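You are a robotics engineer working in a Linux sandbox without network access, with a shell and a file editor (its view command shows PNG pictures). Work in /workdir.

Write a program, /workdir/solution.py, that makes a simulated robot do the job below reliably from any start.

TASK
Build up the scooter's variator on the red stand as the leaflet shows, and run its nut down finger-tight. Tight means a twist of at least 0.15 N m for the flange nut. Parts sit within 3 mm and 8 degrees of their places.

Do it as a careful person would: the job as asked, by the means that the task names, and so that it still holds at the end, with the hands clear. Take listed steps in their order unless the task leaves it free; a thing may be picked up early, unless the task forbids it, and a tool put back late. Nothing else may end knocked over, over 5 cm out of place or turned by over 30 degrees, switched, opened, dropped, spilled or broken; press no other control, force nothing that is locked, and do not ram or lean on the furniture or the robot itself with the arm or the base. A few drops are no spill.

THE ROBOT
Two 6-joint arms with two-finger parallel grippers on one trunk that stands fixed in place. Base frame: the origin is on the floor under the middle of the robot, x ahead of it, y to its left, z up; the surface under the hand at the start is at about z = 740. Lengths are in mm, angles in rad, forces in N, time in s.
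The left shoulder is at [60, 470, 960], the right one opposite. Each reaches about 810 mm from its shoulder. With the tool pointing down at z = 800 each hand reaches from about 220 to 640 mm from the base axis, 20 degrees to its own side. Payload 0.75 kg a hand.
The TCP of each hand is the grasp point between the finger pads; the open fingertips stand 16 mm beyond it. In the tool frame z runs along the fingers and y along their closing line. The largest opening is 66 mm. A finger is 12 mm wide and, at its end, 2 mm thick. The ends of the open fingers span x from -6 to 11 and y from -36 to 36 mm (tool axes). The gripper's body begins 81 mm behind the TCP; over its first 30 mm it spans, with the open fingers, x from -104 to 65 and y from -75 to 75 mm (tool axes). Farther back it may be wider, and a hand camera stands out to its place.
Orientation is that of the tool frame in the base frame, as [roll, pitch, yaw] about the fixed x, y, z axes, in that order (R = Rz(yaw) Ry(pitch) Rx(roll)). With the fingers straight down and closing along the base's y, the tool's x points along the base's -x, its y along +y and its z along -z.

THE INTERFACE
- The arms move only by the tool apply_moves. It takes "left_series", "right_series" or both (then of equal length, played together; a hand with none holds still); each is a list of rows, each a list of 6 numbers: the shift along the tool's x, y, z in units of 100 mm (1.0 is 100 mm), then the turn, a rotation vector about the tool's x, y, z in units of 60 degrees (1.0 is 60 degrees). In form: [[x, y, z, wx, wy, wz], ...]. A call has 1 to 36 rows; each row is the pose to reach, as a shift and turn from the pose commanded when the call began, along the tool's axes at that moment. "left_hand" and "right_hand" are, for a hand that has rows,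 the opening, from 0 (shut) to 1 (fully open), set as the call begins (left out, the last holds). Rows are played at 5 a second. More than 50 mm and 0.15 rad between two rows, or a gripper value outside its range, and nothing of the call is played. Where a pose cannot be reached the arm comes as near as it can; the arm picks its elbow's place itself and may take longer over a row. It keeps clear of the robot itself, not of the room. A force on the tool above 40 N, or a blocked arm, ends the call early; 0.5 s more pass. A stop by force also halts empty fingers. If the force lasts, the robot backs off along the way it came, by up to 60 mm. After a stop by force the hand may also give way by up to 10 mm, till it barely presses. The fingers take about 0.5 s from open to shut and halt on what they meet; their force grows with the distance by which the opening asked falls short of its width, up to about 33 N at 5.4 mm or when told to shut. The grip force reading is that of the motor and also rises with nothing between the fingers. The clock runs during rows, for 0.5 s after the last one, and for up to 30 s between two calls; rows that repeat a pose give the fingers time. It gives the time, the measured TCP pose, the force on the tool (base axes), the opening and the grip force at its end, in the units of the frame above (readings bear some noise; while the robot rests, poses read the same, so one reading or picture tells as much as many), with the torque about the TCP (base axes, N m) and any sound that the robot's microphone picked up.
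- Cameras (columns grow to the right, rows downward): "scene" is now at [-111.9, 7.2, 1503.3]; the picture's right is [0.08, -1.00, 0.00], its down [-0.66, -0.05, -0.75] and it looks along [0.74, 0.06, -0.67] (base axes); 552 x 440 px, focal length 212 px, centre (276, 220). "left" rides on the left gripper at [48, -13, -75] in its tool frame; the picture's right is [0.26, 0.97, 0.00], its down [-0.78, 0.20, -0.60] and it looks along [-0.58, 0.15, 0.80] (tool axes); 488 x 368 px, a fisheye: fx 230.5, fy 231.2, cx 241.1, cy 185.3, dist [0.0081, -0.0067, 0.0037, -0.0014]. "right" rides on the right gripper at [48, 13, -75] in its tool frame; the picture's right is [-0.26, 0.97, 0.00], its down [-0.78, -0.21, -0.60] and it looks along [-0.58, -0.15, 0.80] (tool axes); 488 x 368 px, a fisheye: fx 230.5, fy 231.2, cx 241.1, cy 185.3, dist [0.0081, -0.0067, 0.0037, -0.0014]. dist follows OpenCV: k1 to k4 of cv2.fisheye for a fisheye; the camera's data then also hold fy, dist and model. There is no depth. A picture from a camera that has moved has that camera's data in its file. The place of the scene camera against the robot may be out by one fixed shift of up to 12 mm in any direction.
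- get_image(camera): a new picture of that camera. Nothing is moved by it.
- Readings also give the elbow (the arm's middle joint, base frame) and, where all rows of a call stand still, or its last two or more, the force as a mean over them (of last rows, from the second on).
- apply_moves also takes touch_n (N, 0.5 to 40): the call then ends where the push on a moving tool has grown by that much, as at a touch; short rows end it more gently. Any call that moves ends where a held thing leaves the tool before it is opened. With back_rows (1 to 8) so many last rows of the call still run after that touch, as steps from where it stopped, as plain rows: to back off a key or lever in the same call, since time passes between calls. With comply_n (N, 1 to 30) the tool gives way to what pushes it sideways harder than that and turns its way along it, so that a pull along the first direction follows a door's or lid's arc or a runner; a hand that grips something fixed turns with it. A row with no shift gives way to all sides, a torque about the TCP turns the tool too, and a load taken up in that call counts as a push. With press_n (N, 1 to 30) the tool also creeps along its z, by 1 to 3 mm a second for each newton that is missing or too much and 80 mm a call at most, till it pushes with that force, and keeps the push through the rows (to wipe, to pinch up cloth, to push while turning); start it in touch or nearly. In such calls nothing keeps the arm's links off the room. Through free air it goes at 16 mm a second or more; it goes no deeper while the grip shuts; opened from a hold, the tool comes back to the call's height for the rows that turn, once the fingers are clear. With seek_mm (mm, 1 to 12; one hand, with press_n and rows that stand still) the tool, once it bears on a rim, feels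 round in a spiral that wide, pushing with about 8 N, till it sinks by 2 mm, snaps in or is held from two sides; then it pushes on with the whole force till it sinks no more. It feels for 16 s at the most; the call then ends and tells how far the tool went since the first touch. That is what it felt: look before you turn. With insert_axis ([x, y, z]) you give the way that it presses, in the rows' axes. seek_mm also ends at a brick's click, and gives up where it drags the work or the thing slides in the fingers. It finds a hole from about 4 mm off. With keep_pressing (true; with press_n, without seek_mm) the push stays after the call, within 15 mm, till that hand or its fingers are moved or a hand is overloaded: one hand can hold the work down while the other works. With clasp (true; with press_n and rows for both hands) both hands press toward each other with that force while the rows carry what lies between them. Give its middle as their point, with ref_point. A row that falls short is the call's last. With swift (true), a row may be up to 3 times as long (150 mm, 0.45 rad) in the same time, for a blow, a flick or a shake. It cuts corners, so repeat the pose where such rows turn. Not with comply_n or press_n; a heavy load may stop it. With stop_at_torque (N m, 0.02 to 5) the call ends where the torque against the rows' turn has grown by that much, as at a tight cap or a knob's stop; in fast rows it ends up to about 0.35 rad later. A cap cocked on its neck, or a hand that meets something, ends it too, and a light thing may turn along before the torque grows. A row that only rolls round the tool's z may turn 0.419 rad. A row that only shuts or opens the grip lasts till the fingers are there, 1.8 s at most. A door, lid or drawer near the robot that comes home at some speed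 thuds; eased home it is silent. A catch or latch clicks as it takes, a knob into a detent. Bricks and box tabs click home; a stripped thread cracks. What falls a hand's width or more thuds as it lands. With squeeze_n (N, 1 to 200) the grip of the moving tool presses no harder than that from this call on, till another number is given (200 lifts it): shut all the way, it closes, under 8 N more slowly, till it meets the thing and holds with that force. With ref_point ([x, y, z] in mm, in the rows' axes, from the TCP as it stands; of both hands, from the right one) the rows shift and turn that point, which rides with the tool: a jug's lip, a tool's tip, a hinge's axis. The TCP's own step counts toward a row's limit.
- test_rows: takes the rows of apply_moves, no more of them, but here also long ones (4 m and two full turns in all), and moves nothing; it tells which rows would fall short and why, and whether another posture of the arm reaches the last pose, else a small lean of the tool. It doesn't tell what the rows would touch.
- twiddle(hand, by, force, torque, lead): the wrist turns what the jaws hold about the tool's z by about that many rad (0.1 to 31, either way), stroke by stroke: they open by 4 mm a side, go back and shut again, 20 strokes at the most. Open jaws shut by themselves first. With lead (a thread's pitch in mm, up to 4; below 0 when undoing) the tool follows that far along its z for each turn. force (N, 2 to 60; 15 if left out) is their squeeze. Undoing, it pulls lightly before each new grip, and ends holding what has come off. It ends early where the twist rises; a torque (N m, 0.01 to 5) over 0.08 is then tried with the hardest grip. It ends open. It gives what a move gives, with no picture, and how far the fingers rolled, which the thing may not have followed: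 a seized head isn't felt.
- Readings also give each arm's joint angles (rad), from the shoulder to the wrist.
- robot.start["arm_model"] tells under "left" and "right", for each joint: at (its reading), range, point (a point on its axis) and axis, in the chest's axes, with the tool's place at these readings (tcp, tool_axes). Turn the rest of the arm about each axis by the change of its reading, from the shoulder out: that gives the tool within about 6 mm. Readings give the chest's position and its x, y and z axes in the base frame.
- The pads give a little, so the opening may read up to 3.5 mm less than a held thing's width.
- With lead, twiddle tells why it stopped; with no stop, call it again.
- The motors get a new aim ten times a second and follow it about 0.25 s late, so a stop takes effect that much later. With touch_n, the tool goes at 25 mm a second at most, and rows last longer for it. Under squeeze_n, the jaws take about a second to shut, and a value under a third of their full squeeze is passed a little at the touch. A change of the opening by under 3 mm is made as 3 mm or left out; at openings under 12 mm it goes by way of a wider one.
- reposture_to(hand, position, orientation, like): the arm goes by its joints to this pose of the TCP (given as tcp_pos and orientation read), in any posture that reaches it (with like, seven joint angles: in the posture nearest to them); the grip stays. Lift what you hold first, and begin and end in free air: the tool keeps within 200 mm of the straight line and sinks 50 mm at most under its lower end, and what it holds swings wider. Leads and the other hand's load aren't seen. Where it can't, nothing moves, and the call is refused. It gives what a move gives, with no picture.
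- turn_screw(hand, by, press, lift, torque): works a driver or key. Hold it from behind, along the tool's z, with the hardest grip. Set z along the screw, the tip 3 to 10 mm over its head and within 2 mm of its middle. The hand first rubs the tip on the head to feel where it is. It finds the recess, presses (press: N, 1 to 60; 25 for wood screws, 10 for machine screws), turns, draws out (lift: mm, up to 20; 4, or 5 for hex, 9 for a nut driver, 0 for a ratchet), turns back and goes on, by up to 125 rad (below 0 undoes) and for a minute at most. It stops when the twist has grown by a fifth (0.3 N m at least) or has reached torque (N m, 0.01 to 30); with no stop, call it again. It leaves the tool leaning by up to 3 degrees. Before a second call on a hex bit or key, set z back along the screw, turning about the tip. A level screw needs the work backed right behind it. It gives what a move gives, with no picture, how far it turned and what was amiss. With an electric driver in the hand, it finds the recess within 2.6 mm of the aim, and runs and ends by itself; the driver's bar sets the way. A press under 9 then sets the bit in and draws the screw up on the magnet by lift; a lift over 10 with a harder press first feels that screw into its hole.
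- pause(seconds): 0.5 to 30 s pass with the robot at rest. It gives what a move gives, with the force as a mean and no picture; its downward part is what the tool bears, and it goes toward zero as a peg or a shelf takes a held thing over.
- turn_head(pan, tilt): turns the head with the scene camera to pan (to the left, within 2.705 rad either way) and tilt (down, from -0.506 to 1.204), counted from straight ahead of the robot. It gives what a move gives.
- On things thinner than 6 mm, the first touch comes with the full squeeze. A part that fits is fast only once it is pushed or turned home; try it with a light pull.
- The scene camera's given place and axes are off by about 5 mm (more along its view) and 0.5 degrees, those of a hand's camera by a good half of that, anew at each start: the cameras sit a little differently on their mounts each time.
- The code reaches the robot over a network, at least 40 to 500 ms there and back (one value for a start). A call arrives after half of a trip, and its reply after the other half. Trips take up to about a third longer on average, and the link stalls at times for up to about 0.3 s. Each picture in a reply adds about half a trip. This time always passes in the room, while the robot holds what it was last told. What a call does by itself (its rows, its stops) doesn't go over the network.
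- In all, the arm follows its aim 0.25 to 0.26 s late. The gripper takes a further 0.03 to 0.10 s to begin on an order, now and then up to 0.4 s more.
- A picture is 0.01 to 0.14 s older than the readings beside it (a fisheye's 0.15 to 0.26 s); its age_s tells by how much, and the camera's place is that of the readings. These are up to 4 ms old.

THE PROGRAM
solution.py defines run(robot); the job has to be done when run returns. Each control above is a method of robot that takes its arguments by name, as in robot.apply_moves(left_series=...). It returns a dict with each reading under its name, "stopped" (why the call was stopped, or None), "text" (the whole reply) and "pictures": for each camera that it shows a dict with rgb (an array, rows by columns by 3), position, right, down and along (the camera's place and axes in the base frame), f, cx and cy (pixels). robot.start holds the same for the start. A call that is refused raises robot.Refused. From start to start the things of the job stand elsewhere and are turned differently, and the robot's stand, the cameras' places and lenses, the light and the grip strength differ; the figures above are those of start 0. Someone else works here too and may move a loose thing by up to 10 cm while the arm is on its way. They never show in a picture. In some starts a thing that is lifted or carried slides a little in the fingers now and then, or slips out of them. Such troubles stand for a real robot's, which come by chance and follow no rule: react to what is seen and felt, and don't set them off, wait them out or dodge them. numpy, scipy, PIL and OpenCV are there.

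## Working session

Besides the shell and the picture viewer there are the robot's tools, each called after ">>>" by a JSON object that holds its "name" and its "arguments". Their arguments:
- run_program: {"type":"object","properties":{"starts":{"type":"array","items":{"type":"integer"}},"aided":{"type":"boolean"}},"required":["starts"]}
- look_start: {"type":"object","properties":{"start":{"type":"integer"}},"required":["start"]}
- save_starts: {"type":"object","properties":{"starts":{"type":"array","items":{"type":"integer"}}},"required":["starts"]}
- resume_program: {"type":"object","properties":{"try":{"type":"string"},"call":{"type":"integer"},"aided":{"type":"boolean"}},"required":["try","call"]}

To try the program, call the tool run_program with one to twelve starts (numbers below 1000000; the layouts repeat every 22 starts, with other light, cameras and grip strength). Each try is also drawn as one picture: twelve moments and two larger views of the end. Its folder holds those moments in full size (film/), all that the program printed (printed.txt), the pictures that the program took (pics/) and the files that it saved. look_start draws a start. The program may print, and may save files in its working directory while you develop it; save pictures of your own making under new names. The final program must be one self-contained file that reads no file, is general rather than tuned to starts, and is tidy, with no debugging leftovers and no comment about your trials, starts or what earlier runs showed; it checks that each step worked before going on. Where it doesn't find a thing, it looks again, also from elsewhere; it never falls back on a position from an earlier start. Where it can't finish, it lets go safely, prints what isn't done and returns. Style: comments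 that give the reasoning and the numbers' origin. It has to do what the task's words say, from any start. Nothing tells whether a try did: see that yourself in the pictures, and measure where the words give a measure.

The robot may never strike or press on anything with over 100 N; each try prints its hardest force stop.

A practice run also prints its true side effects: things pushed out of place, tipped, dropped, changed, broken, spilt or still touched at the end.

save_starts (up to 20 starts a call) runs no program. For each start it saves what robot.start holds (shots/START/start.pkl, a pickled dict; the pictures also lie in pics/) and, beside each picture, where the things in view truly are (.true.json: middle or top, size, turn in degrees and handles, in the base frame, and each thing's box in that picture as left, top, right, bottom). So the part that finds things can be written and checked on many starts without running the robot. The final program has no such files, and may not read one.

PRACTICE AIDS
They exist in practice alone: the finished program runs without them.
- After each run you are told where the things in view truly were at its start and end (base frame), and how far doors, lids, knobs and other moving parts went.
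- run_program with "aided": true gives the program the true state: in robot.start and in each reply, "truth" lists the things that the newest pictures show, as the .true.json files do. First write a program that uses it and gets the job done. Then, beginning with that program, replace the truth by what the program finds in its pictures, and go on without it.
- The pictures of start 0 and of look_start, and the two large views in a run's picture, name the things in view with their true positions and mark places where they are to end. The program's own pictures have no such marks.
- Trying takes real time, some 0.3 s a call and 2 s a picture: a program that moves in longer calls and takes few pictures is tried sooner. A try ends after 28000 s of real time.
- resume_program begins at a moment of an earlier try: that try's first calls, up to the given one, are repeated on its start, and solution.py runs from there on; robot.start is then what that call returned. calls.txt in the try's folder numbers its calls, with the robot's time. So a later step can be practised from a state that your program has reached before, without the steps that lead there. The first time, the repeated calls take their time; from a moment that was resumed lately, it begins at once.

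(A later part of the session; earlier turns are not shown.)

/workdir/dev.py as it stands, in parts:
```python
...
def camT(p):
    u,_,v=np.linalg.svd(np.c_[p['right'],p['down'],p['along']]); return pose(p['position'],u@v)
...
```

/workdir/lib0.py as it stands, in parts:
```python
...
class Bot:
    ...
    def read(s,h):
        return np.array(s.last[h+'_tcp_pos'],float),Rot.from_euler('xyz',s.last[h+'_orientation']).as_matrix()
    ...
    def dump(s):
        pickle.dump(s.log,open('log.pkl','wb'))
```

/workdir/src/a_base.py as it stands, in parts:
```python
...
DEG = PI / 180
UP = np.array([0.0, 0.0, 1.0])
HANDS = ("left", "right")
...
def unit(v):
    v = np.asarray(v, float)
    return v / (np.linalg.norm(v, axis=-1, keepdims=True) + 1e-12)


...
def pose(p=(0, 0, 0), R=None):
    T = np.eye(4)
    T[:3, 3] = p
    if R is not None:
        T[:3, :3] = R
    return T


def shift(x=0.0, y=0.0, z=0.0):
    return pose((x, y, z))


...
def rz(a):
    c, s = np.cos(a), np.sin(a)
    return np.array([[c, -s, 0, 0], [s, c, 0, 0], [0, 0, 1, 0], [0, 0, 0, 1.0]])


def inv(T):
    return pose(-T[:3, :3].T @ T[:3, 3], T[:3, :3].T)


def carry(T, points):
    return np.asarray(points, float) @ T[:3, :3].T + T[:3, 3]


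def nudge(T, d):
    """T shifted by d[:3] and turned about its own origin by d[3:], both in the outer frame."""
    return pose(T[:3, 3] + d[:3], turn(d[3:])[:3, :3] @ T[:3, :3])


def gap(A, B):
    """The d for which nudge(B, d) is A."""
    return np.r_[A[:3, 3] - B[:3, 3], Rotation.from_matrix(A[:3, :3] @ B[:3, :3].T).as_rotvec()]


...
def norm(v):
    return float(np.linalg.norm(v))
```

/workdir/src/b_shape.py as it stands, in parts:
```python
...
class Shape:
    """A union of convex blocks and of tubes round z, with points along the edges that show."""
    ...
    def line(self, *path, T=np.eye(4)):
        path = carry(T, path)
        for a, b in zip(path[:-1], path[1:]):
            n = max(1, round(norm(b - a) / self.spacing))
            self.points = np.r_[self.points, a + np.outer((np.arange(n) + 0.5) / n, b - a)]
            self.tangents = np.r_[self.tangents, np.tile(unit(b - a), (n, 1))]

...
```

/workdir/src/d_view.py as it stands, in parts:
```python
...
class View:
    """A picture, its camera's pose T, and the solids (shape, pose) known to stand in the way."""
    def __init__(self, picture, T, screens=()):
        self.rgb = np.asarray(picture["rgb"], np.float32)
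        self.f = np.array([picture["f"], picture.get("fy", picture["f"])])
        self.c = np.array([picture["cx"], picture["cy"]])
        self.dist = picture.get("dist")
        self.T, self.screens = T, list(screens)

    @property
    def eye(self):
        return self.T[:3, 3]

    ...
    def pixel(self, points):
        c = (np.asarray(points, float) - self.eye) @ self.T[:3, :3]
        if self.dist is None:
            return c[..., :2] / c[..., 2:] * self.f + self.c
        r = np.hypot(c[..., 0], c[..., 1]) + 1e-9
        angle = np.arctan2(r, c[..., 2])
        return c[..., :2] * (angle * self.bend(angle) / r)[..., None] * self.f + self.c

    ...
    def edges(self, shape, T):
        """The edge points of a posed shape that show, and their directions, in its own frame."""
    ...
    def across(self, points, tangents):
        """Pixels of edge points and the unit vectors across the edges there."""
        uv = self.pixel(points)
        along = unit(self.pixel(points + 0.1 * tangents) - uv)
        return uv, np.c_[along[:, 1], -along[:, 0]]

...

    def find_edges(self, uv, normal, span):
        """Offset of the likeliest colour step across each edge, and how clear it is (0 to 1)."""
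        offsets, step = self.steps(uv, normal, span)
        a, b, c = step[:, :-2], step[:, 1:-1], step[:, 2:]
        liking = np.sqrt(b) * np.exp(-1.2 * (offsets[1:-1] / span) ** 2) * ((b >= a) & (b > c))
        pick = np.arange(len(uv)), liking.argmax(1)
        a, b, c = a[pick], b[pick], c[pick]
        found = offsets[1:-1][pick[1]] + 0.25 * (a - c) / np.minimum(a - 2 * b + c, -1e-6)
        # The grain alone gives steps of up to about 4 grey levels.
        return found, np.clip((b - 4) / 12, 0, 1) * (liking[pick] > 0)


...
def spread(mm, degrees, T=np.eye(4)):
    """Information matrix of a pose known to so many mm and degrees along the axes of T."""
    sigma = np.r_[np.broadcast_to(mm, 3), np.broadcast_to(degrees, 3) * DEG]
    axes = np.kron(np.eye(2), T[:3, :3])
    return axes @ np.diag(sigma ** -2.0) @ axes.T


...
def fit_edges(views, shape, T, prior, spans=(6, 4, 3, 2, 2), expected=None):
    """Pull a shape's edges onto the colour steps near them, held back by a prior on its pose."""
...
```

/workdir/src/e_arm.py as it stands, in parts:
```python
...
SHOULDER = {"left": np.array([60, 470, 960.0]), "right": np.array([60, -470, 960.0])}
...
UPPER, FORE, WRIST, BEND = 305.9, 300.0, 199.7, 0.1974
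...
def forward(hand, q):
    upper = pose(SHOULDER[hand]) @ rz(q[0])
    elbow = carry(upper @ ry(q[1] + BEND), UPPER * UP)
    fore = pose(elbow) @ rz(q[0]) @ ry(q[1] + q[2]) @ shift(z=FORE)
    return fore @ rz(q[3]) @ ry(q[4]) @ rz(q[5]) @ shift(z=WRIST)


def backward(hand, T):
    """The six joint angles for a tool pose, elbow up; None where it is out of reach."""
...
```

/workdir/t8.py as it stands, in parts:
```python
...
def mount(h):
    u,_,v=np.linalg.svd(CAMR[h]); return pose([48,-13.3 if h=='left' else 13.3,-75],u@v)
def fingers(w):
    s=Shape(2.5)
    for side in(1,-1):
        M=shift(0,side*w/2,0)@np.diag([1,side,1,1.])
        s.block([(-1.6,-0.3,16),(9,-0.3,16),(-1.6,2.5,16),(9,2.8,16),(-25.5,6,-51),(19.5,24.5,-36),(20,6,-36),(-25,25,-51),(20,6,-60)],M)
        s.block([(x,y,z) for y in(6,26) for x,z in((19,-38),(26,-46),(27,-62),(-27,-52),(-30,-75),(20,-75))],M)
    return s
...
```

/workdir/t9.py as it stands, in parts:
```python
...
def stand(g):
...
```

```bash
cd /workdir; cat > t10.py <<'EOF'
from dev import *
for run in ('010_start66','010_start24'):
    L=pickle.load(open(f'runs/{run}/log.pkl','rb')); M=[l for l in L if l['kind']=='move']
    for h in HANDS:
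        m=[l for l in M if l['hand']==h]
        for tag,prev in(('big',None),('fix','big'),('small',None),('fix','small')):
          for hold in (0,1,2):
            e=np.array([b['err'] for a,b in zip(m,m[1:]) if b['tag']==tag and (prev is None or a['tag']==prev) and b['hold']==hold])
            q=np.array([b['q']-b['goal'] for a,b in zip(m,m[1:]) if b['tag']==tag and (prev is None or a['tag']==prev) and b['hold']==hold])
            if len(e): print(run[-2:],h[0],tag,prev,hold,len(e),np.sqrt((e**2).mean(0))*[1,1,1,57,57,57],np.sqrt((q**2).mean(0))*1e3)
L=pickle.load(open(f'runs/010_start66/log.pkl','rb')); M=[l for l in L if l['kind']=='move' and l['hand']=='left']
np.set_printoptions(precision=0,formatter={'float':lambda x:'%4d'%round(x)})
for l in M[1:62]: print(l['tag'][:3],l['hold'],'want',np.clip((l['goal']-l['q0'])*1e3,-99,99),'dc',np.clip((l['cmd']-l['c0'])*1e3,-99,99),'mv',np.clip((l['q']-l['q0'])*1e3,-99,99),'lag',(l['q']-l['cmd'])*1e3,l['q'][1:3]*100)
EOF
python3 t10.py
```

```text
66 l big None 1 22 [1.1  1.05 1.98 0.38 0.28 0.2 ] [2.35 7.61 8.93 6.22 7.05 5.75]
66 l fix big 2 18 [0.83 0.72 1.81 0.25 0.27 0.17] [1.65 6.01 7.55 5.15 5.47 4.32]
66 l small None 0 12 [0.83 1.39 1.26 0.28 0.25 0.2 ] [1.73 2.94 4.61 3.12 5.3  4.67]
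66 l small None 2 12 [1.03 0.96 1.08 0.17 0.19 0.22] [1.48 2.62 4.22 2.92 4.84 3.63]
66 l fix small 0 12 [0.68 0.6  0.65 0.21 0.18 0.12] [1.26 2.2  3.46 3.07 4.61 3.22]
66 l fix small 2 12 [1.01 0.96 1.19 0.18 0.19 0.15] [1.35 2.43 5.85 2.01 4.14 3.45]
66 r big None 1 22 [0.96 0.92 2.64 0.47 0.39 0.26] [2.34 7.63 7.01 7.78 5.52 7.79]
66 r fix big 2 18 [0.77 0.63 1.73 0.22 0.3  0.26] [2.24 3.26 4.12 8.14 3.66 7.47]
66 r small None 0 12 [0.67 0.71 1.18 0.14 0.11 0.17] [1.23 3.13 6.06 3.23 5.27 3.63]
66 r small None 2 12 [1.21 0.71 0.81 0.17 0.2  0.17] [1.9  3.08 5.86 4.54 3.41 4.88]
66 r fix small 0 12 [0.87 0.89 0.99 0.2  0.2  0.18] [1.01 2.27 4.86 3.27 5.06 4.36]
66 r fix small 2 12 [0.84 0.75 0.71 0.15 0.11 0.18] [1.38 2.58 3.94 2.16 3.71 3.08]
24 l big None 1 22 [1.7  1.25 3.23 0.49 0.61 0.2 ] [ 3.88  9.39 10.22  6.57  7.65  5.69]
24 l fix big 2 18 [1.21 1.08 1.61 0.2  0.3  0.16] [2.36 4.45 7.97 6.55 5.11 5.55]
24 l small None 0 12 [0.84 1.38 1.14 0.23 0.21 0.18] [1.35 3.   7.18 3.01 2.91 3.82]
24 l small None 2 12 [0.69 0.81 2.28 0.24 0.25 0.24] [1.95 5.9  9.21 3.61 7.97 4.9 ]
24 l fix small 0 12 [0.76 0.88 1.13 0.17 0.19 0.13] [1.52 4.51 8.06 1.96 6.61 2.76]
24 l fix small 2 12 [0.74 0.87 2.61 0.26 0.25 0.19] [1.23 5.1  5.09 2.83 4.42 3.8 ]
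24 r big None 1 22 [1.52 1.03 2.47 0.37 0.47 0.28] [ 2.5   8.92 10.01  7.02  6.15  5.83]
24 r fix big 2 18 [1.3  1.03 1.98 0.32 0.36 0.24] [2.22 7.2  8.68 7.23 5.47 5.93]
24 r small None 0 12 [0.77 0.9  1.36 0.23 0.19 0.15] [2.08 4.12 8.5  3.23 7.47 3.48]
24 r small None 2 12 [0.83 0.63 0.97 0.15 0.18 0.11] [2.11 2.59 4.68 3.74 3.63 2.87]
24 r fix small 0 12 [0.57 0.79 0.86 0.22 0.2  0.17] [1.23 2.19 4.03 2.48 5.67 2.93]
24 r fix small 2 12 [0.76 0.81 1.09 0.17 0.19 0.11] [1.01 2.12 4.76 1.91 5.24 2.6 ]
big 1 want [ -99   99  -99    0  -96   99] dc [ -99   99  -99    0  -99   99] mv [ -99   99  -99    0  -99   99] lag [   5  -20   21   -1   -4   -6] [  32  156]
fix 2 want [  -2   13  -11    1   11    1] dc [  -1    9   -8    0   14    1] mv [  -2   15  -15    1   15    2] lag [   3  -14   14    0   -3   -4] [  34  155]
big 1 want [ -99   55  -22   21  -99  -99] dc [ -99   55  -23   29  -99  -99] mv [ -99   67  -36   33  -99  -99] lag [   2   -3    1    4   12    2] [  40  151]
fix 2 want [   1  -12   14  -11  -13    3] dc [   7  -50   25  -14   -9   10] mv [   0  -18   19   -6  -21   -1] lag [  -4   29   -5   13    0   -8] [  38  153]
big 1 want [  99  -27   29  -27   99   99] dc [  99  -28   30  -26   99   99] mv [  99  -31   28  -32   99   99] lag [  -5   27   -8    6   -5   -9] [  35  156]
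fix 2 want [   1    4    1    5    1    2] dc [   1   37    0   10    0    1] mv [   2    6   -2    5    3    5] lag [  -3   -4   -9    1   -2   -5] [  36  156]
big 1 want [  99   39  -99  -99  -99  -99] dc [  99   40  -99  -99  -99  -99] mv [  99   40  -99  -99  -99  -99] lag [  -3   -4    1    5    8   -3] [  40  135]
fix 2 want [   0   -1    4    3   -6    6] dc [   0    0   13    7   -4   10] mv [   0    0    2    6   -9    2] lag [  -4   -4   -9    4    3  -11] [  40  135]
big 1 want [ -99   78  -23   99   99   99] dc [ -99   79  -35   99   99   99] mv [ -99   73  -20   99   99   99] lag [   2  -10    6    2    0   -5] [  47  133]
fix 2 want [   0    6   -3    1   -5   -4] dc [   0    4   -2    1   -9   -8] mv [   0    6   -6   -1   -2    2] lag [   2   -8    2    1    7    5] [  48  133]
big 1 want [  99  -99   99  -99  -99   99] dc [  99  -99   99  -99  -99   99] mv [  99  -99   99  -99  -99   99] lag [  -2   27   -1   -2   -2   -1] [  38  146]
fix 2 want [  -1    1   -8    8    8   -6] dc [  -6   36  -11    4    7  -10] mv [   0    1   -1   -6    3    3] lag [   4   -7   10  -12   -7   12] [  38  146]
big 1 want [ -99   99  -99   99   99  -99] dc [ -99   99  -99   99   99  -99] mv [ -99   99  -99   99   99  -99] lag [   4   -2   -4    3    7    4] [  66   95]
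fix 2 want [   0   -6   12  -11  -12    5] dc [   0  -35   11   -8   -5   12] mv [  -1   -1    0   -8   -3    3] lag [   3   32  -14    3    9   -4] [  66   95]
big 1 want [ -37  -99   99  -99  -99  -99] dc [ -37  -99   99  -99  -99  -99] mv [ -33  -99   99  -99  -99  -99] lag [   7   20  -11    0   13   11] [  12  192]
fix 2 want [  -3   10    1    3   -6   -6] dc [  -2   34    0    3   -4   -4] mv [  -5    0    5    4  -12  -10] lag [   4  -14   -7    1    5    5] [  12  193]
big 1 want [  69   99  -99   99   99   99] dc [  76   99  -99   99   99   99] mv [  70   99  -99   98   99   99] lag [  -1   -1   -8   -1    7    0] [  87   63]
fix 2 want [  -1  -10    7    2   -3   -3] dc [  -7  -34   11    1   -3  -10] mv [  -2    2   -9    2    6   -2] lag [   4   35  -27    0   16    8] [  87   63]
big 1 want [  99  -99   99  -99  -99   99] dc [  99  -99   99  -99  -99   99] mv [  99  -99   99  -99  -99   99] lag [   0   24   -5   -3    4    0] [  23  169]
fix 2 want [  -2    7  -17    4    9   -1] dc [  -6   36  -17    1    7   -9] mv [   0    2    0   -7    2    5] lag [   6  -10   11  -11   -1   13] [  23  169]
big 1 want [ -99   99  -99   99   99  -99] dc [ -99   99  -99   99   99  -99] mv [ -99   99  -99   99   99  -99] lag [   0   -5    3    1   -3    3] [  56  103]
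fix 2 want [   5   -3    3   -9    4    9] dc [   6  -35   16   -6    3   12] mv [   2    1   -4   -3   11    2] lag [  -4   31  -17    4    5   -8] [  57  103]
big 1 want [  34  -99   99   75  -99  -99] dc [  33  -99   99   80  -99  -99] mv [  35  -99   99   85  -99  -99] lag [  -2   19   -6    8    3   -4] [   9  205]
fix 2 want [  -1   11   -9  -10    4   10] dc [   0   36  -19   -4    4   11] mv [   2    5   -4   -4    1    8] lag [   0  -12    9    7    0   -8] [   9  204]
big 1 want [  50   99  -99  -86   99  -99] dc [  52   99  -99  -85   99  -99] mv [  52   99  -99  -91   99  -99] lag [  -1   -3   -5    1    5    2] [  83   67]
fix 2 want [  -2   -8   12    5   -4   -3] dc [  -4  -32   16    1   -3   -2] mv [   0    2    5    0   -1    0] lag [   3   32  -16    1    7    3] [  83   68]
big 1 want [  99  -99   99   83  -99   99] dc [  99  -99   99   82  -99   99] mv [  99  -99   99   72  -99   99] lag [   1   18   -7   -9    0    4] [   5  190]
fix 2 want [  -2   11   -7   11    6  -11] dc [  -4   34  -13    8    2  -10] mv [   0    1   -1   13    1   -5] lag [   4  -14    5   -4   -1    9] [   5  189]
big 1 want [ -99   99  -99  -80   99  -99] dc [ -99   99  -99  -87   99  -99] mv [ -99   99  -99  -79   99  -99] lag [   4  -15   19    3  -10    3] [  82   80]
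fix 2 want [   0    4  -16   -1   11    4] dc [   0    3  -11   -1    8    6] mv [   0   10  -22   -2   13    3] lag [   4   -8    8    2   -5    0] [  83   77]
big 1 want [  60  -99   99  -99  -99   99] dc [  63  -99   99  -99  -99   99] mv [  56  -99   99  -99  -99   99] lag [  -4   27  -11    7    7  -10] [  32  159]
fix 2 want [   4   -5    2   -4   -5   11] dc [   3   -4    1   -3   -3    7] mv [   5   -7    9   -6  -11   15] lag [  -2   24   -2    4   -1   -3] [  31  160]
big 1 want [  99   62  -99   99   99   99] dc [  99   95  -99   99   99   99] mv [  99   61  -99   99   99   99] lag [   0  -10    6   -7   -2   -2] [  37  138]
fix 2 want [  -2    0    4    2   -4   -3] dc [  -6    0   15    1   -7   -9] mv [  -1    1    0    4    0   -2] lag [   5   -9   -9   -4    5    5] [  37  138]
big 1 want [  99    4   99  -99  -99   99] dc [  99    5   99  -99  -99   99] mv [  99    4   99  -99  -99   99] lag [   0  -10   -7   -1    4    2] [  37  154]
fix 2 want [   0    0    0    6   -1   -4] dc [   0    0    0    9    0   -7] mv [   2    3    1    1    1   -4] lag [   2   -7   -6   -9    5    6] [  38  155]
big 1 want [ -99   99  -99   99   99  -99] dc [ -99   99  -99   99   99  -99] mv [ -99   99  -99   99   99  -99] lag [   3   -8    5   -1   -2    7] [  54  135]
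big 1 want [   2   35   44   -7  -81   -1] dc [   5   36   57   -9  -86   -1] mv [   0   39   33   -4  -71   -8] lag [  -2   -5  -19    3   14    0] [  57  138]
sma 0 want [   1    3    5   -1   -5   14] dc [   0    4    1   -1   -2   14] mv [   0    3    4   -2   -8   10] lag [  -2   -6  -16    1    8   -3] [  58  139]
fix 0 want [   0    0    1    1    3    4] dc [   0    0    1    0   13    3] mv [   1    1    2    1    6    2] lag [  -1   -5  -15    2    1   -4] [  58  139]
sma 2 want [  -3    0   -5   -2  -10    0] dc [  -8    0  -26   -1  -18    0] mv [  -6    2  -11    1  -11   -1] lag [   0   -4    0    5    8   -5] [  58  138]
fix 2 want [   3   -2    6   -3    1    1] dc [   6  -30   21   -2    0   -1] mv [   1   -1   11    0   -4    1] lag [  -4   25  -10    7    4   -3] [  58  139]
sma 0 want [  13  -16   -1    6   15    2] dc [  12  -15  -13   17   20    2] mv [  16   -9    0    7   16    2] lag [   0   31    3   -3    1   -2] [  57  139]
fix 0 want [  -3   -6   -1    0    0   -1] dc [  -5   -4   -1    0    0   -5] mv [  -2   -1  -10    1   11   -2] lag [   3   34   -5   -2   11    1] [  57  138]
sma 2 want [ -12   -4   22   -5  -22   -9] dc [ -12   -2   29  -12  -19   -9] mv [ -14   -7   24   -2  -24  -11] lag [   1   30  -10    8    7   -1] [  56  140]
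fix 2 want [   1    3   -2   -3    2    2] dc [   4   39   -9   -2    8    4] mv [   0    3    1   -5    0   -1] lag [  -3   -6    0    6   -1   -6] [  56  140]
sma 0 want [   0   13  -21    1    7    2] dc [   0   13  -20   10    7    1] mv [   3    9  -11    5    6    3] lag [   0  -10    9    1   -3   -4] [  57  139]
fix 0 want [  -3    4  -11   -4    2   -1] dc [  -5    3   -7   -9    1   -4] mv [  -3    5  -13   -3    5   -2] lag [   1   -8    4    7    1   -2] [  58  138]
sma 2 want [   0   14   -8   -2    0  -16] dc [   0   14   -9   -2    0  -16] mv [  -1   13   -7   -6   -2  -20] lag [   0   -9    6    3    0   -6] [  59  137]
fix 2 want [   1    1   -1    3    1    4] dc [   3    0   -1    7    1    3] mv [   0    0    0    8   -2    6] lag [  -3   -8    7    4   -3   -2] [  59  137]
sma 0 want [  -1  -19   15    3    2   19] dc [  -6  -58   32    4    1   19] mv [   1  -20   14    2    8   17] lag [   3   30  -12    1    4   -5] [  57  139]
fix 0 want [  -2    1    1    1   -6    2] dc [  -1   39    1    1   -9    1] mv [  -1   -2    7    1   -9    2] lag [   3  -11   -5    1    4   -4] [  57  140]
sma 2 want [   7    1    3  -22  -19   21] dc [  13    0    5  -25  -20   21] mv [   8    4    6  -21  -27   19] lag [  -2   -7   -4    5   -3   -5] [  57  140]
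fix 2 want [  -1   -3   -3   -1    8    1] dc [  -6  -40  -14    0    3    1] mv [   1   -3  -10   -2    5    6] lag [   4   30   -1    3   -1    0] [  57  139]
sma 0 want [   5  -17   41   22    2  -17] dc [  11  -17   46   24    1  -12] mv [   6  -17   34   17    2  -11] lag [  -1   30  -12   -3    0    1] [  55  142]
fix 0 want [  -1    0    7    5    0   -6] dc [  -6    0    5    3    0   -4] mv [  -3   -4   10    7   -2   -7] lag [   3   26   -8    1   -2   -2] [  55  143]
sma 2 want [ -12   17  -32    6   19  -19] dc [ -12   52  -41    7   18  -20] mv [ -11   12  -23    8   17  -14] lag [   3  -13   10    2   -2    4] [  56  141]
fix 2 want [  -1    5   -9   -2    2   -6] dc [   0    4   -6   -5    1   -4] mv [  -1    3   -4   -2    0   -9] lag [   2  -14   13    4   -3   -1] [  56  141]
sma 0 want [  11  -12    6  -13   -9   31] dc [  15  -56   27  -14  -11   32] mv [   8   -8   -1  -14    1   22] lag [  -4   34  -15    4    9  -10] [  56  141]
fix 0 want [   3   -4    7    0  -10    9] dc [   2   -3    5    0   -7    6] mv [   4   -4    3   -5   -6   15] lag [  -2   32  -17   -1   10   -1] [  55  141]
sma 2 want [  -2   30  -22   18  -12  -11] dc [  -7   75  -50   16  -11  -13] mv [  -2   30  -20   20  -21  -10] lag [   3  -13   13    4    0    2] [  58  139]
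```

```bash
cd /workdir; cat >> src/d_view.py <<'EOF'


def likeness(view, shape, poses, blur):
    """How well the shape's edges run along the picture's at each of some neighbouring poses."""
    poses = np.array(poses)
    middle = poses[len(poses) // 2]
    points, tangents = view.edges(shape, middle)
    if len(points) < 8:
        return np.zeros(len(poses))
    keep = np.unique(np.linspace(0, len(points) - 1, 220).astype(int))
    points, tangents = points[keep], tangents[keep]
    normal = view.across(carry(middle, points), tangents @ middle[:3, :3].T)[1]
    doubled = np.c_[normal[:, 0] ** 2 - normal[:, 1] ** 2, 2 * normal[:, 0] * normal[:, 1]]
    uv = view.pixel(np.einsum("kij,nj->kni", poses[:, :3, :3], points) + poses[:, None, :3, 3])
    field = cv2.remap(view.grain(blur), uv.astype(np.float32), None, cv2.INTER_LINEAR)
    return (field * doubled).sum((1, 2)) / len(points)


def sweep(view, shape, T, angle, step=2.5):
    """The best pose among those that turn T about the eye by up to angle, in steps of pixels."""
    n = int(np.ceil(angle * view.f[0] / step))
    towards = unit(T[:3, 3] - view.eye)
    a = unit(np.cross(towards, view.T[:3, 0]))
    grid = np.mgrid[-n:n + 1, -n:n + 1].reshape(2, -1).T * step / view.f[0]
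    turns = Rotation.from_rotvec(grid @ np.array([a, np.cross(towards, a)])).as_matrix()
    poses = np.tile(np.eye(4), (len(grid), 1, 1))
    poses[:, :3, :3] = turns @ T[:3, :3]
    poses[:, :3, 3] = turns @ (T[:3, 3] - view.eye) + view.eye
    score = likeness(view, shape, poses, 0.6 * step)
    return poses[score.argmax()], score.max()
EOF
python3 - <<'EOF'
s=open('/workdir/src/d_view.py').read()
s=s.replace("""        self.T, self.screens = T, list(screens)
""","""        self.T, self.screens = T, list(screens)
        self.grains = {}
""")
s=s.replace("""    def find_edges(self""","""    def grain(self, blur):
        \"\"\"The direction of the edges near each pixel, as cosine and sine of twice its angle.\"\"\"
        if blur not in self.grains:
            soft = cv2.GaussianBlur(self.rgb, (0, 0), 0.7)
            gx, gy = (cv2.Sobel(soft, -1, *d, scale=1 / 8) for d in ((1, 0), (0, 1)))
            xx, yy, xy = (gx * gx).sum(2), (gy * gy).sum(2), (gx * gy).sum(2)
            # Steps well over 5 grey levels a pixel all count alike.
            field = np.dstack([xx - yy, 2 * xy]) / (xx + yy + 5 ** 2)[..., None]
            self.grains[blur] = cv2.GaussianBlur(field, (0, 0), blur)
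        return self.grains[blur]

    def find_edges(self""")
open('/workdir/src/d_view.py','w').write(s)
EOF
cat > t11.py <<'EOF'
from t9 import *
import t7x
g,_=pickle.load(open('/tmp/stand.pkl','rb')); sh=stand(g)
out={}
for run,S in (('010_start66',pose((459,47,740))@rz(33*DEG)),('010_start24',pose((502,-59,740))@rz(19*DEG))):
    L=pickle.load(open(f'runs/{run}/log.pkl','rb'))
    for h in HANDS:
        P=[l for l in L if l['kind']=='pic' and l['hand']==h]
        off=t7x.calib([(p['pic'],66) for p in P[:6]],h); print(run,h,gap(off,np.eye(4))*[1,1,1,57,57,57])
        for p in P:
            t=time.time(); C=camT(p['pic']); v=View(p['pic'],C,[(fingers(66),C@inv(mount(h))@off)])
            best=None
            for a in (-4,0,4):
                T,sc=sweep(v,sh,S@rz(a*DEG),8*DEG)
                f=fit_edges([v],sh,T,spread(15,5),spans=(6,4,4,3,2,2))
                if best is None or f.agree>best.agree: best=f
            f=best; Ct=S@inv(f.T)@C
            p.update(fit=f,C=C,Ct=Ct,off=off,S=S,view=v)
            d=gap(Ct,C)
            print(p['tag'][0],'%.2f %4d d%3d'%(f.agree,f.count,norm(C[:3,3]-S[:3,3])),(d*[1,1,1,57.3,57.3,57.3]).round(1),p['q'].round(1))
        out[run,h]=[{k:v for k,v in p.items() if k not in('view','fit')}|dict(agree=p['fit'].agree,info=p['fit'].information,fT=p['fit'].T) for p in P]
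pickle.dump(out,open('/tmp/cal.pkl','wb'))
EOF
cat > t7x.py <<'EOF'
from t8 import *
gF=dict(xn=8.44,xf=-1.13,zt=14.5,yt=0.04,ybk=2.8,xfb=-25,yb=6.68,xo=19,yo=24.2,zb=-52,zc=-36.5)
def finger(g,w=66):
    s=Shape(2.5)
    for side in(1,-1):
        M=shift(0,side*w/2,1.2)@np.diag([1,side,1,1.])
        tn,tf=(g['xn'],g['yt'],g['zt']),(g['xf'],g['yt'],g['zt']); tno=(g['xn'],g['ybk'],g['zt'])
        fb=(g['xfb'],g['yb'],g['zb']); oc=(g['xo'],g['yo'],g['zc'])
        s.line(fb,tf,T=M);s.spacing=1;s.line(tf,tn,T=M);s.spacing=2.5; s.line(tno,oc,T=M)
    return s
def calib(pics,h):
    v=[View(p,mount(h)) for p,w in pics]; best=None
    for dy in(-4,0,4):
        for dx in (-3,0,3):
            f=fit_edges(v,finger(gF),shift(dx,dy,0),spread(4,0.3),spans=(12,8,6,4,3,2),expected=np.eye(4))
            if best is None or f.agree>best.agree: best=f
    return best.T
EOF
time python3 t11.py
```

```text
010_start66 left [-1.26  1.78  0.91  0.08  0.24 -0.05]
w 0.85  892 d333 [-0.9 -0.8  1.5  1.9 -0.8 -3.2] [-0.7  0.3  1.5  0.   1.3  0.3]
w 0.85 1007 d283 [-1.9 -1.4 -0.8  2.2 -2.  -3.2] [-0.9  0.4  1.5  0.   0.9  0.1]
w 0.84  749 d314 [-1.3 -1.8  0.9  1.9 -1.2 -3.1] [-0.8  0.4  1.6 -0.   1.2  0.5]
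w 0.84  966 d327 [-5.  -2.9 -3.4  2.1 -2.3 -2.8] [-0.7  0.4  1.4 -0.3  1.1 -1.2]
w 0.87  947 d303 [-0.9 -1.2  1.2  1.9 -1.1 -3.1] [-0.8  0.5  1.3 -0.   1.3  0.3]
w 0.84  920 d403 [-0.7 -0.9  2.1  2.7 -0.8 -2.9] [-0.3  0.4  1.5 -0.3  0.9  2. ]
w 0.87  970 d302 [-2.7 -1.3  0.3  1.7 -1.5 -2.5] [-0.8  0.7  0.9  0.   1.5  0.5]
w 0.82  919 d323 [-2.4 -1.6 -0.7  2.3 -2.  -3.2] [-0.8  0.1  1.9 -0.1  0.7  0.2]
w 0.88  893 d276 [-2.4 -0.3 -0.1  1.4 -1.3 -2.4] [-0.8  0.9  0.6  0.   1.7  0.4]
w 0.82  917 d437 [ 0.1  2.7  0.2  2.2 -0.7 -3.1] [-0.2  0.2  1.7 -0.6  0.9  2.3]
w 0.86  978 d325 [-1.1 -1.5  1.3  1.6 -1.4 -2.5] [-0.9  0.6  1.   0.   1.6  1.2]
w 0.81  871 d320 [-1.5  0.2  0.1  2.2 -1.7 -3.6] [-0.8  0.1  2.   0.1  0.6  0.4]
w 0.90  844 d275 [-3.2 -5.3 -1.8  2.2 -1.6 -2.5] [-0.8  0.8  0.7 -0.   1.6 -1.8]
w 0.85  880 d412 [-0.   3.7 -0.6  1.4 -0.7 -3.6] [-0.6  0.   1.9  0.1  1.1  0.8]
w 0.88  830 d243 [-0.5 -3.8 -0.8  1.9 -1.2 -2.6] [-0.8  0.8  0.8 -0.   1.5 -2.8]
w 0.87  932 d297 [-3.8 -2.2 -2.3  2.4 -2.2 -2.9] [-0.7  0.3  1.6 -0.3  0.8  0. ]
w 0.87  965 d391 [-0.1  0.6  2.9  1.9 -0.5 -2.9] [-0.5  0.4  1.4  0.   1.4  1.3]
w 0.85  938 d348 [-1.5 -1.   0.2  2.2 -1.1 -3. ] [-0.4  0.4  1.5 -0.4  1.   2.3]
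s 0.94  306 d202 [-1.2 -4.  -1.1  1.9 -1.2 -3.3] [-0.8  0.6  1.4  0.   1.2 -2.8]
s 0.95  333 d202 [-1.3 -3.9 -1.1  1.8 -1.2 -3.4] [-0.8  0.6  1.4  0.   1.2 -2.8]
s 0.94  321 d210 [-1.1 -3.4 -1.6  1.8 -1.2 -3.3] [-0.8  0.6  1.4  0.   1.2 -2.8]
s 0.94  307 d205 [-1.5 -3.8 -1.3  1.8 -1.2 -3.3] [-0.8  0.6  1.4  0.   1.2 -2.9]
s 0.96  327 d203 [-1.3 -3.2 -0.8  1.9 -1.5 -3.4] [-0.8  0.6  1.4  0.   1.2 -2.9]
s 0.94  334 d199 [-1.  -3.8 -1.1  1.8 -1.2 -3.3] [-0.8  0.6  1.4  0.   1.2 -2.9]
s 0.94  314 d205 [-1.6 -3.6 -1.   1.8 -1.3 -3.4] [-0.8  0.6  1.4  0.   1.2 -2.8]
s 0.93  373 d206 [-1.5 -4.  -1.4  1.9 -1.2 -3.3] [-0.8  0.6  1.4 -0.   1.2 -2.8]
s 0.97  275 d205 [-0.8 -3.7 -0.9  1.8 -1.2 -3.4] [-0.8  0.5  1.4  0.   1.2 -2.8]
s 0.96  294 d204 [-1.2 -4.3 -1.1  1.9 -1.2 -3.4] [-0.8  0.6  1.4  0.   1.2 -2.9]
s 0.94  317 d210 [-1.6 -3.6 -1.3  1.8 -1.3 -3.4] [-0.8  0.6  1.4 -0.   1.2 -2.8]
s 0.95  356 d201 [-1.2 -3.8 -1.   1.9 -1.2 -3.3] [-0.8  0.6  1.4  0.   1.2 -2.8]
010_start66 right [ 0.53  0.97 -3.17  0.15  0.14 -0.08]
w 0.83  929 d382 [-2.9 -1.7 -1.9  2.1  0.3 -2.1] [ 0.7  0.4  1.3  0.   1.4 -0.4]
w 0.80  852 d541 [-4.1 -8.2  5.5  1.3  0.2 -2.9] [ 0.1 -0.1  2.2  0.8  0.5 -2.4]
w 0.82  950 d414 [-2.5 -2.7 -1.1  2.   0.5 -2. ] [ 0.7  0.3  1.5 -0.   1.4 -0.7]
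w 0.83  995 d262 [ 0.4 -0.4  2.   2.1  1.1 -2.2] [1.  0.6 1.3 0.  0.8 1.4]
w 0.82  999 d361 [-3.  -0.4 -1.8  1.6  0.5 -1.8] [ 0.8  0.7  0.8  0.   1.6 -1.1]
w 0.80  867 d417 [-3.6 -4.4 -2.   2.   0.1 -2.1] [ 0.6  0.4  1.3  0.   1.3 -1.7]
w 0.84  961 d332 [-2.3 -1.3 -2.4  2.1  0.8 -1.9] [ 0.9  0.5  1.3 -0.   1.3 -0.3]
w 0.84  933 d338 [-3.4 -1.7 -1.1  1.8  0.4 -2.2] [ 0.6  0.6  1.2  0.1  1.1 -2. ]
w 0.84  906 d282 [-2.  -0.1 -0.5  1.8  0.8 -2. ] [ 0.9  0.7  1.  -0.   1.4  0.1]
w 0.91  827 d299 [-2.1  0.1  0.5  1.6  1.2 -2. ] [ 0.7  0.7  1.   0.3  1.  -1.8]
w 0.83  941 d406 [-2.6 -2.6 -2.   2.   0.7 -1.9] [ 0.9  0.2  1.6 -0.   1.3 -0.4]
w 0.84  940 d355 [-1.3 -0.9  1.2  2.   0.9 -1.8] [ 1.1  0.6  1.  -0.1  1.3  1.4]
w 0.83  917 d308 [-1.9 -0.1 -0.8  1.8  0.9 -2. ] [ 1.   0.7  1.1 -0.   1.4 -0.1]
w 0.85 1006 d290 [ 0.5  0.2  1.6  2.1  1.  -2.2] [0.7 0.7 1.1 0.4 1.1 0.3]
w 0.81  829 d324 [-1.6 -0.6 -1.   2.1  0.7 -2.1] [ 0.9  0.6  1.2 -0.   1.4  0.1]
w 0.90  594 d308 [ 3.2 -3.8  2.4  1.8  0.6 -2.7] [0.6 0.3 1.9 0.6 0.4 1.3]
w 0.85 1024 d342 [-1.4 -1.2  0.8  2.   0.9 -1.5] [ 0.9  0.8  0.7  0.   1.7 -0.5]
w 0.78  870 d277 [-2.4 -0.3 -2.3  2.3  1.  -1.9] [ 1.   0.6  1.4 -0.3  1.  -0.1]
s 0.84  858 d228 [-1.5  0.6 -0.2  2.2  1.  -2. ] [ 0.9  0.7  1.2 -0.1  1.   0.2]
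s 0.85  859 d226 [-1.5  0.9 -0.1  2.2  1.  -2.1] [ 0.9  0.7  1.2 -0.   0.9  0.2]
s 0.82  825 d236 [-1.2  0.6 -0.4  2.2  1.  -2.1] [ 0.9  0.7  1.3 -0.1  0.9  0.2]
s 0.83  867 d229 [-1.3  1.  -0.1  2.1  1.1 -2. ] [ 0.9  0.7  1.2 -0.   1.   0.2]
s 0.83  871 d229 [-1.6  1.1  0.1  2.2  1.1 -2. ] [ 1.   0.7  1.2 -0.1  1.   0.2]
s 0.84  850 d229 [-1.3  0.9 -0.   2.2  1.1 -2. ] [ 0.9  0.7  1.2 -0.1  0.9  0.2]
s 0.84  862 d228 [-1.5  1.4  0.4  2.1  1.  -2. ] [ 0.9  0.7  1.2 -0.1  0.9  0.2]
s 0.83  862 d227 [-1.5  1.   0.1  2.2  1.  -2. ] [ 0.9  0.7  1.2 -0.1  0.9  0.2]
s 0.83  859 d222 [-1.6  1.  -0.1  2.2  1.  -2. ] [ 0.9  0.7  1.2 -0.   1.   0.1]
s 0.83  857 d227 [-1.1  1.2  0.3  2.2  1.1 -2.1] [ 0.9  0.7  1.2 -0.   0.9  0.1]
s 0.83  851 d228 [-1.4  1.  -0.   2.2  1.  -2.1] [ 0.9  0.7  1.2 -0.1  0.9  0.2]
s 0.84  872 d228 [-1.6  0.8  0.2  2.2  1.1 -2. ] [ 1.   0.7  1.2 -0.   1.   0.2]
010_start24 left [-2.19 -1.18  0.46  0.4  -0.02  0.26]
w 0.68  957 d343 [-0.1  2.7  6.  -1.1  1.9  1.1] [-0.9  0.6  1.1 -0.   1.4  0.1]
w 0.65  913 d396 [-4.5  9.4  1.4 -2.4  1.3  1.9] [-0.9  0.2  1.8  0.1  0.9  0.4]
w 0.68  954 d368 [-5.   0.2  5.7 -1.1  1.3  2. ] [-0.8  0.5  1.3 -0.   1.3  0.3]
w 0.63  887 d478 [-9.4 15.6  4.4 -2.9 -0.2  2.4] [-0.3  0.4  1.5 -0.3  0.9  2. ]
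w 0.69  924 d355 [-1.1  4.   5.7 -1.6  1.7  1.2] [-0.8  0.7  0.9  0.   1.5  0.5]
w 0.61  914 d399 [-1.9 10.3  5.7 -2.3  1.9  1.7] [-0.8  0.1  1.9 -0.1  0.7  0.2]
w 0.67  866 d324 [ 0.   3.8  5.1 -1.5  1.8  1. ] [-0.8  0.9  0.6 -0.   1.6  0.4]
w 0.62  880 d518 [-14.9  12.8  11.3  -2.   -0.8   3. ] [-0.2  0.2  1.7 -0.6  0.9  2.3]
w 0.69  980 d364 [-3.1  1.1  7.9 -1.1  2.   1.4] [-1.   0.6  1.   0.   1.5 -0.3]
w 0.62  844 d385 [-5.6 11.3 -2.1 -3.   0.5  2.4] [-0.6  0.2  1.8 -0.   0.6  1.4]
w 0.65  881 d441 [-8.1  8.1  5.2 -2.3  0.5  1.9] [-0.6  0.4  1.3  0.   1.4  1.2]
w 0.65  872 d398 [-10.    6.9   1.8  -1.8   0.5   2.7] [-0.8  0.1  2.   0.2  0.6  0.4]
w 0.63  903 d430 [-4.8  5.5  6.5 -1.5  0.8  1.4] [-0.7  0.4  1.3  0.   1.4  0.7]
w 0.73  613 d241 [ 3.3  5.2  4.  -2.2  1.7  1.6] [-0.7  0.8  1.  -0.6  1.   2.2]
w 0.71  930 d267 [-1.   3.8  4.1 -1.7  1.7  1.2] [-0.8  1.   0.6 -0.   1.6  0.2]
w 0.63  803 d487 [-11.2  -1.4  19.2  -0.2   1.2   2.8] [-0.5 -0.   1.9 -0.2  0.9  0.7]
w 0.67  959 d297 [-0.3  3.2  4.2 -1.7  2.1  1.5] [-0.9  0.7  1.1  0.   1.4  0.1]
w 0.67  882 d405 [-5.6  7.7  1.  -2.4  0.7  2.5] [-0.7  0.1  2.  -0.5  0.6  0.9]
s 0.74  928 d227 [-1.6  2.7  4.2 -1.5  1.8  1.5] [-0.9  0.9  0.9  0.   1.1 -0.1]
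s 0.69  912 d226 [-0.9  3.1  4.4 -1.5  1.9  1.6] [-0.9  0.9  0.9  0.   1.1 -0.1]
s 0.70  930 d231 [-1.4  3.2  4.3 -1.5  1.8  1.7] [-0.9  0.8  0.9  0.   1.1 -0.1]
s 0.72  919 d228 [-1.   3.3  4.2 -1.5  1.9  1.6] [-0.9  0.9  0.9  0.1  1.1 -0.1]
s 0.74  936 d228 [-0.2  4.7  2.5 -1.3  2.1  1.6] [-0.9  0.9  0.9  0.   1.1 -0.1]
s 0.71  933 d228 [-1.   3.1  4.  -1.5  1.8  1.5] [-0.9  0.9  0.9  0.   1.1 -0.1]
s 0.73  929 d228 [-0.8  3.3  4.  -1.6  1.9  1.7] [-0.9  0.9  0.9  0.   1.1 -0.1]
s 0.70  924 d232 [-0.8  3.6  4.2 -1.6  1.9  1.6] [-0.9  0.8  0.9  0.   1.1 -0.1]
s 0.71  911 d234 [-1.7  4.2  3.6 -1.4  1.9  1.6] [-0.9  0.8  1.   0.   1.1 -0.1]
s 0.71  931 d228 [-1.   3.2  4.2 -1.5  1.9  1.6] [-0.9  0.9  0.9  0.   1.1 -0.1]
s 0.69  909 d231 [-0.8  3.2  4.1 -1.6  1.9  1.6] [-0.9  0.8  0.9  0.   1.1 -0.1]
s 0.71  921 d234 [-0.7  2.9  4.2 -1.5  1.9  1.7] [-0.9  0.8  1.   0.   1.  -0.1]
010_start24 right [ 0.6   1.19 -1.   -0.23  0.36 -0.14]
w 0.86  753 d366 [ 4.4 -4.4  0.9  0.3  0.9  4.8] [0.9 0.4 1.2 0.  1.5 0. ]
w 0.83  822 d319 [ 1.6 -4.1  0.5 -0.8 -1.8  3.7] [0.4 0.3 1.8 0.6 0.7 0.2]
w 0.90  947 d324 [-2.7 -2.8  0.8 -0.2  0.6  4.9] [ 0.7  0.6  0.9 -0.   1.6  1.4]
w 0.77  936 d393 [ 2.5 -5.9  0.  -0.4 -0.7  4.5] [ 0.7 -0.   2.1  0.   0.8 -0.3]
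w 0.84  682 d214 [-2.2 -0.2 -0.1  0.4  1.3  5. ] [ 0.7  1.   0.5 -0.   1.6  2.4]
w 0.88  919 d282 [ 3.7  3.   2.3 -0.6 -0.7  4.4] [ 0.5  0.5  1.5  0.2  0.9 -2.2]
w 0.83  918 d415 [ 5.3 -4.6  0.7  0.8  0.8  4.8] [ 0.6  0.1  1.8  0.   1.2 -0.8]
w 0.86  975 d329 [ 4.6 -4.3  0.4  0.4  0.5  4.8] [ 0.7  0.5  1.2  0.   1.4 -0.1]
w 0.86  952 d310 [ 3.1 -4.6  1.1  0.2  0.8  4.9] [ 0.8  0.7  0.9 -0.   1.6  0.3]
w 0.81  634 d367 [ 1.  -5.5  1.5 -0.7  0.3  4.7] [ 1.1  0.7  0.9 -0.1  1.4  1.1]
w 0.87  742 d358 [4.  3.5 0.7 0.6 0.9 5. ] [ 0.5  0.7  0.7  0.   1.7 -2. ]
w 0.81  793 d383 [ 4.8 -2.  -5.1  1.6 -1.3  4.1] [ 0.2  0.5  1.5  0.4  1.  -2. ]
w 0.81  930 d355 [ 1.5 -5.9  1.1 -0.   0.8  4.8] [ 1.1  0.5  1.3 -0.   1.3  0.9]
w 0.82  903 d404 [ 7.3 -4.9  0.2  0.8 -1.2  4.4] [ 0.3  0.   2.1  0.5  0.9 -1.2]
w 0.84  818 d368 [ 0.3 -4.9  0.4 -0.2  0.5  4.9] [ 1.   0.5  1.2 -0.   1.4  0.6]
w 0.88  795 d265 [ 4.7  1.   1.2 -1.6  0.4  4.2] [ 1.   0.5  1.5 -0.3  0.9 -1. ]
w 0.88  965 d321 [ 3.2  3.6 -0.9  0.6  1.1  5. ] [ 0.6  0.8  0.6  0.   1.7 -2.1]
w 0.85  868 d311 [ 5.   1.7  2.9  0.8 -2.1  3.7] [ 0.4  0.3  1.6  0.7  1.  -1.9]
s 0.91  299 d203 [-3.5  1.1 -0.7 -0.   0.8  4.5] [ 0.7  0.7  1.3 -0.   1.2  2.8]
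s 0.90  297 d204 [-3.6  0.5 -0.6  0.1  1.   4.5] [ 0.7  0.7  1.2 -0.   1.3  2.8]
s 0.93  297 d203 [-3.2  0.7 -0.4  0.2  0.8  4.5] [0.7 0.6 1.3 0.  1.2 2.7]
s 0.91  273 d202 [-3.5  0.7 -0.5  0.1  0.8  4.5] [ 0.7  0.6  1.3 -0.   1.2  2.8]
s 0.92  284 d201 [-2.6  1.5  0.3  0.2  0.8  4.5] [ 0.7  0.7  1.3 -0.   1.2  2.8]
s 0.91  284 d199 [-3.4  0.5 -0.5  0.2  0.8  4.5] [ 0.7  0.7  1.3 -0.   1.2  2.8]
s 0.91  305 d205 [-3.7  0.8 -0.4  0.2  0.8  4.6] [ 0.7  0.6  1.3 -0.   1.2  2.8]
s 0.93  283 d204 [-3.2  0.6 -0.7  0.2  0.7  4.5] [0.7 0.6 1.3 0.  1.2 2.8]
s 0.91  297 d209 [-3.6  0.4 -0.4  0.2  0.8  4.6] [ 0.7  0.6  1.2 -0.   1.3  2.8]
s 0.91  287 d205 [-3.6  0.8 -0.4  0.2  0.8  4.5] [0.7 0.6 1.3 0.  1.2 2.8]
s 0.89  307 d204 [-3.5  0.3  0.1  0.3  0.8  4.5] [ 0.7  0.6  1.3 -0.   1.2  2.8]
s 0.90  247 d208 [-3.5  0.4 -0.4  0.2  0.7  4.5] [0.7 0.6 1.3 0.  1.2 2.8]
real	0m25.372s
user	0m24.976s
sys	0m0.604s
```

```bash
cd /workdir; cat > t12.py <<'EOF'
from t8 import *
D=pickle.load(open('/tmp/cal.pkl','rb'))
def model(h,q,x,mode):
    q=q+x[:6]*DEG
    q=q.copy(); a=q[1]+BEND; b=q[1]+q[2]
    if mode>=1:
        q[1]+=x[15]*DEG*(np.sin(a)*1.2+np.sin(b)*0.5-1.0)+0; q[2]+=x[16]*DEG*(np.sin(b)-0.9); 
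    T=forward(h,q)
    if mode>=1:
        T=T@shift(z=-WRIST); T=nudge(T,np.r_[0,0,0,np.cross(T[:3,2],-UP)*x[17]*DEG])@shift(z=WRIST)
    if mode>=2: T=pose(SHOULDER[h])@nudge(np.eye(4),np.r_[x[18:21],x[21:23]*DEG,0])@pose(-SHOULDER[h])@T
    return T
for mode in (0,1,2):
  print('mode',mode)
  for (run,h),P in D.items():
    def res(x,raw=False):
        o=[]
        for p in P:
            Tr=p['C']@inv(mount(h)); q=backward(h,Tr)
            C=model(h,q,x,mode)@nudge(np.eye(4),np.r_[x[6:9],x[9:12]*DEG])@mount(h)
            S=nudge(p['S'],np.r_[x[12:14],0,0,0,x[14]*DEG])
            e=gap(p['C']@inv(C)@S,p['fT'])
            if raw: o.append(e); continue
            cov=np.linalg.inv(p['info'])+np.diag([.3,.3,.3,.001,.001,.001])**2
            o.append(np.linalg.solve(np.linalg.cholesky(cov),e))
        if raw: return np.array(o)
        return np.r_[np.concatenate(o),x[:6]/3,(x[6:9]+P[0]['off'][:3,3])/0.7,x[9:12]/0.3,x[12:15]/0.3,x[15:18]/1,x[18:21]/3,x[21:23]/1]
    s=least_squares(res,np.zeros(23),loss='soft_l1'); e=res(s.x,True)
    print(run,h,'chi %.2f'%np.sqrt(np.mean(s.fun**2)),'rms',np.sqrt((e**2).mean(0))*[1,1,1,57,57,57],'\n   dq',s.x[:6],'mount',s.x[6:12],'S',s.x[12:15],'sag',s.x[15:18],'base',s.x[18:])
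EOF
python3 t12.py
```

```text
mode 0
010_start66 left chi 1.18 rms [0.28 0.5  0.83 0.25 0.15 0.09] 
   dq [-0.64  0.13  0.08  2.09  0.14  2.14] mount [ 0.92 -2.26 -1.05  0.06 -0.18  0.02] S [-0.43  0.99 -0.23] sag [0. 0. 0.] base [0. 0. 0. 0. 0.]
010_start66 right chi 1.33 rms [0.23 1.42 0.96 0.14 0.1  0.09] 
   dq [-0.07 -0.33  0.29  1.41 -0.93  1.71] mount [-0.34 -0.1   2.13 -0.28 -0.1   0.02] S [ 0.35  3.39 -0.01] sag [0. 0. 0.] base [0. 0. 0. 0. 0.]
010_start24 left chi 2.66 rms [0.97 2.95 2.55 0.51 0.37 0.32] 
   dq [ 0.81 -0.3   0.2  -2.55  0.03 -0.14] mount [ 2.18  0.03 -2.3  -0.19  0.02  0.  ] S [ 0.35 -0.52 -0.13] sag [0. 0. 0.] base [0. 0. 0. 0. 0.]
010_start24 right chi 1.20 rms [0.5  0.51 0.56 0.29 0.17 0.1 ] 
   dq [-0.34 -0.01 -0.03  0.9   0.4  -4.91] mount [-1.   -0.55  0.13  0.05 -0.22 -0.02] S [-0.17 -0.12 -0.27] sag [0. 0. 0.] base [0. 0. 0. 0. 0.]
mode 1
010_start66 left chi 1.12 rms [0.31 0.46 0.78 0.24 0.15 0.09] 
   dq [-0.68  0.34 -0.13  2.11  0.22  2.16] mount [ 0.9  -2.3  -1.53  0.05 -0.17  0.02] S [-0.2   0.29 -0.3 ] sag [-0.09 -0.56 -0.11] base [0. 0. 0. 0. 0.]
010_start66 right chi 1.20 rms [0.25 1.44 0.93 0.12 0.09 0.08] 
   dq [-0.1  -0.77  0.69  1.39 -1.04  1.75] mount [-0.46 -0.04  3.2  -0.3  -0.07  0.02] S [ 0.33  2.56 -0.08] sag [ 0.33 -0.47  0.12] base [0. 0. 0. 0. 0.]
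010_start24 left chi 2.27 rms [0.82 2.81 1.48 0.52 0.28 0.29] 
   dq [ 0.77 -1.43  1.26 -2.39 -0.37 -0.25] mount [ 1.79  0.11 -0.3  -0.06  0.19  0.  ] S [-0.1   0.14 -0.13] sag [ 0.88 -1.56  0.01] base [0. 0. 0. 0. 0.]
010_start24 right chi 1.16 rms [0.46 0.5  0.49 0.28 0.17 0.1 ] 
   dq [-0.33  0.08  0.03  0.88  0.3  -4.91] mount [-0.95 -0.49 -0.96  0.05 -0.21 -0.02] S [-0.17 -0.12 -0.27] sag [-0.01 -0.24 -0.31] base [0. 0. 0. 0. 0.]
mode 2
010_start66 left chi 0.91 rms [0.26 0.6  0.51 0.19 0.11 0.08] 
   dq [-0.52  1.31 -0.29  2.01  0.13  2.24] mount [ 0.86 -2.36 -1.01  0.04 -0.14  0.02] S [ 0.01  0.01 -0.2 ] sag [-0.19 -0.42  0.06] base [-1.65 -1.02  1.8  -0.35 -0.65]
010_start66 right chi 0.99 rms [0.23 1.34 0.88 0.12 0.08 0.08] 
   dq [-0.14 -0.37  0.27  1.33 -0.98  1.67] mount [-0.72 -0.06  3.22 -0.24 -0.05  0.02] S [ 0.01  0.02 -0.04] sag [ 0.23 -0.65  0.01] base [-1.57 -3.74  0.94  0.09  0.1 ]
010_start24 left chi 2.09 rms [0.9  2.83 1.63 0.49 0.27 0.31] 
   dq [ 0.89 -2.3   1.53 -2.26 -0.26 -0.1 ] mount [ 2.19 -0.02 -1.15 -0.43  0.12  0.  ] S [-0.01  0.01 -0.08] sag [ 0.95 -1.77 -0.28] base [ 0.52 -1.71 -1.56  0.13  0.83]
010_start24 right chi 1.12 rms [0.45 0.51 0.45 0.27 0.17 0.11] 
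   dq [-0.21  0.48  0.06  0.94  0.2  -4.95] mount [-0.87 -0.46  0.71  0.04 -0.2  -0.02] S [-0.01  0.01 -0.12] sag [-0.01 -0.35 -0.07] base [ 0.8  -0.81  2.65  0.09 -0.32]
```

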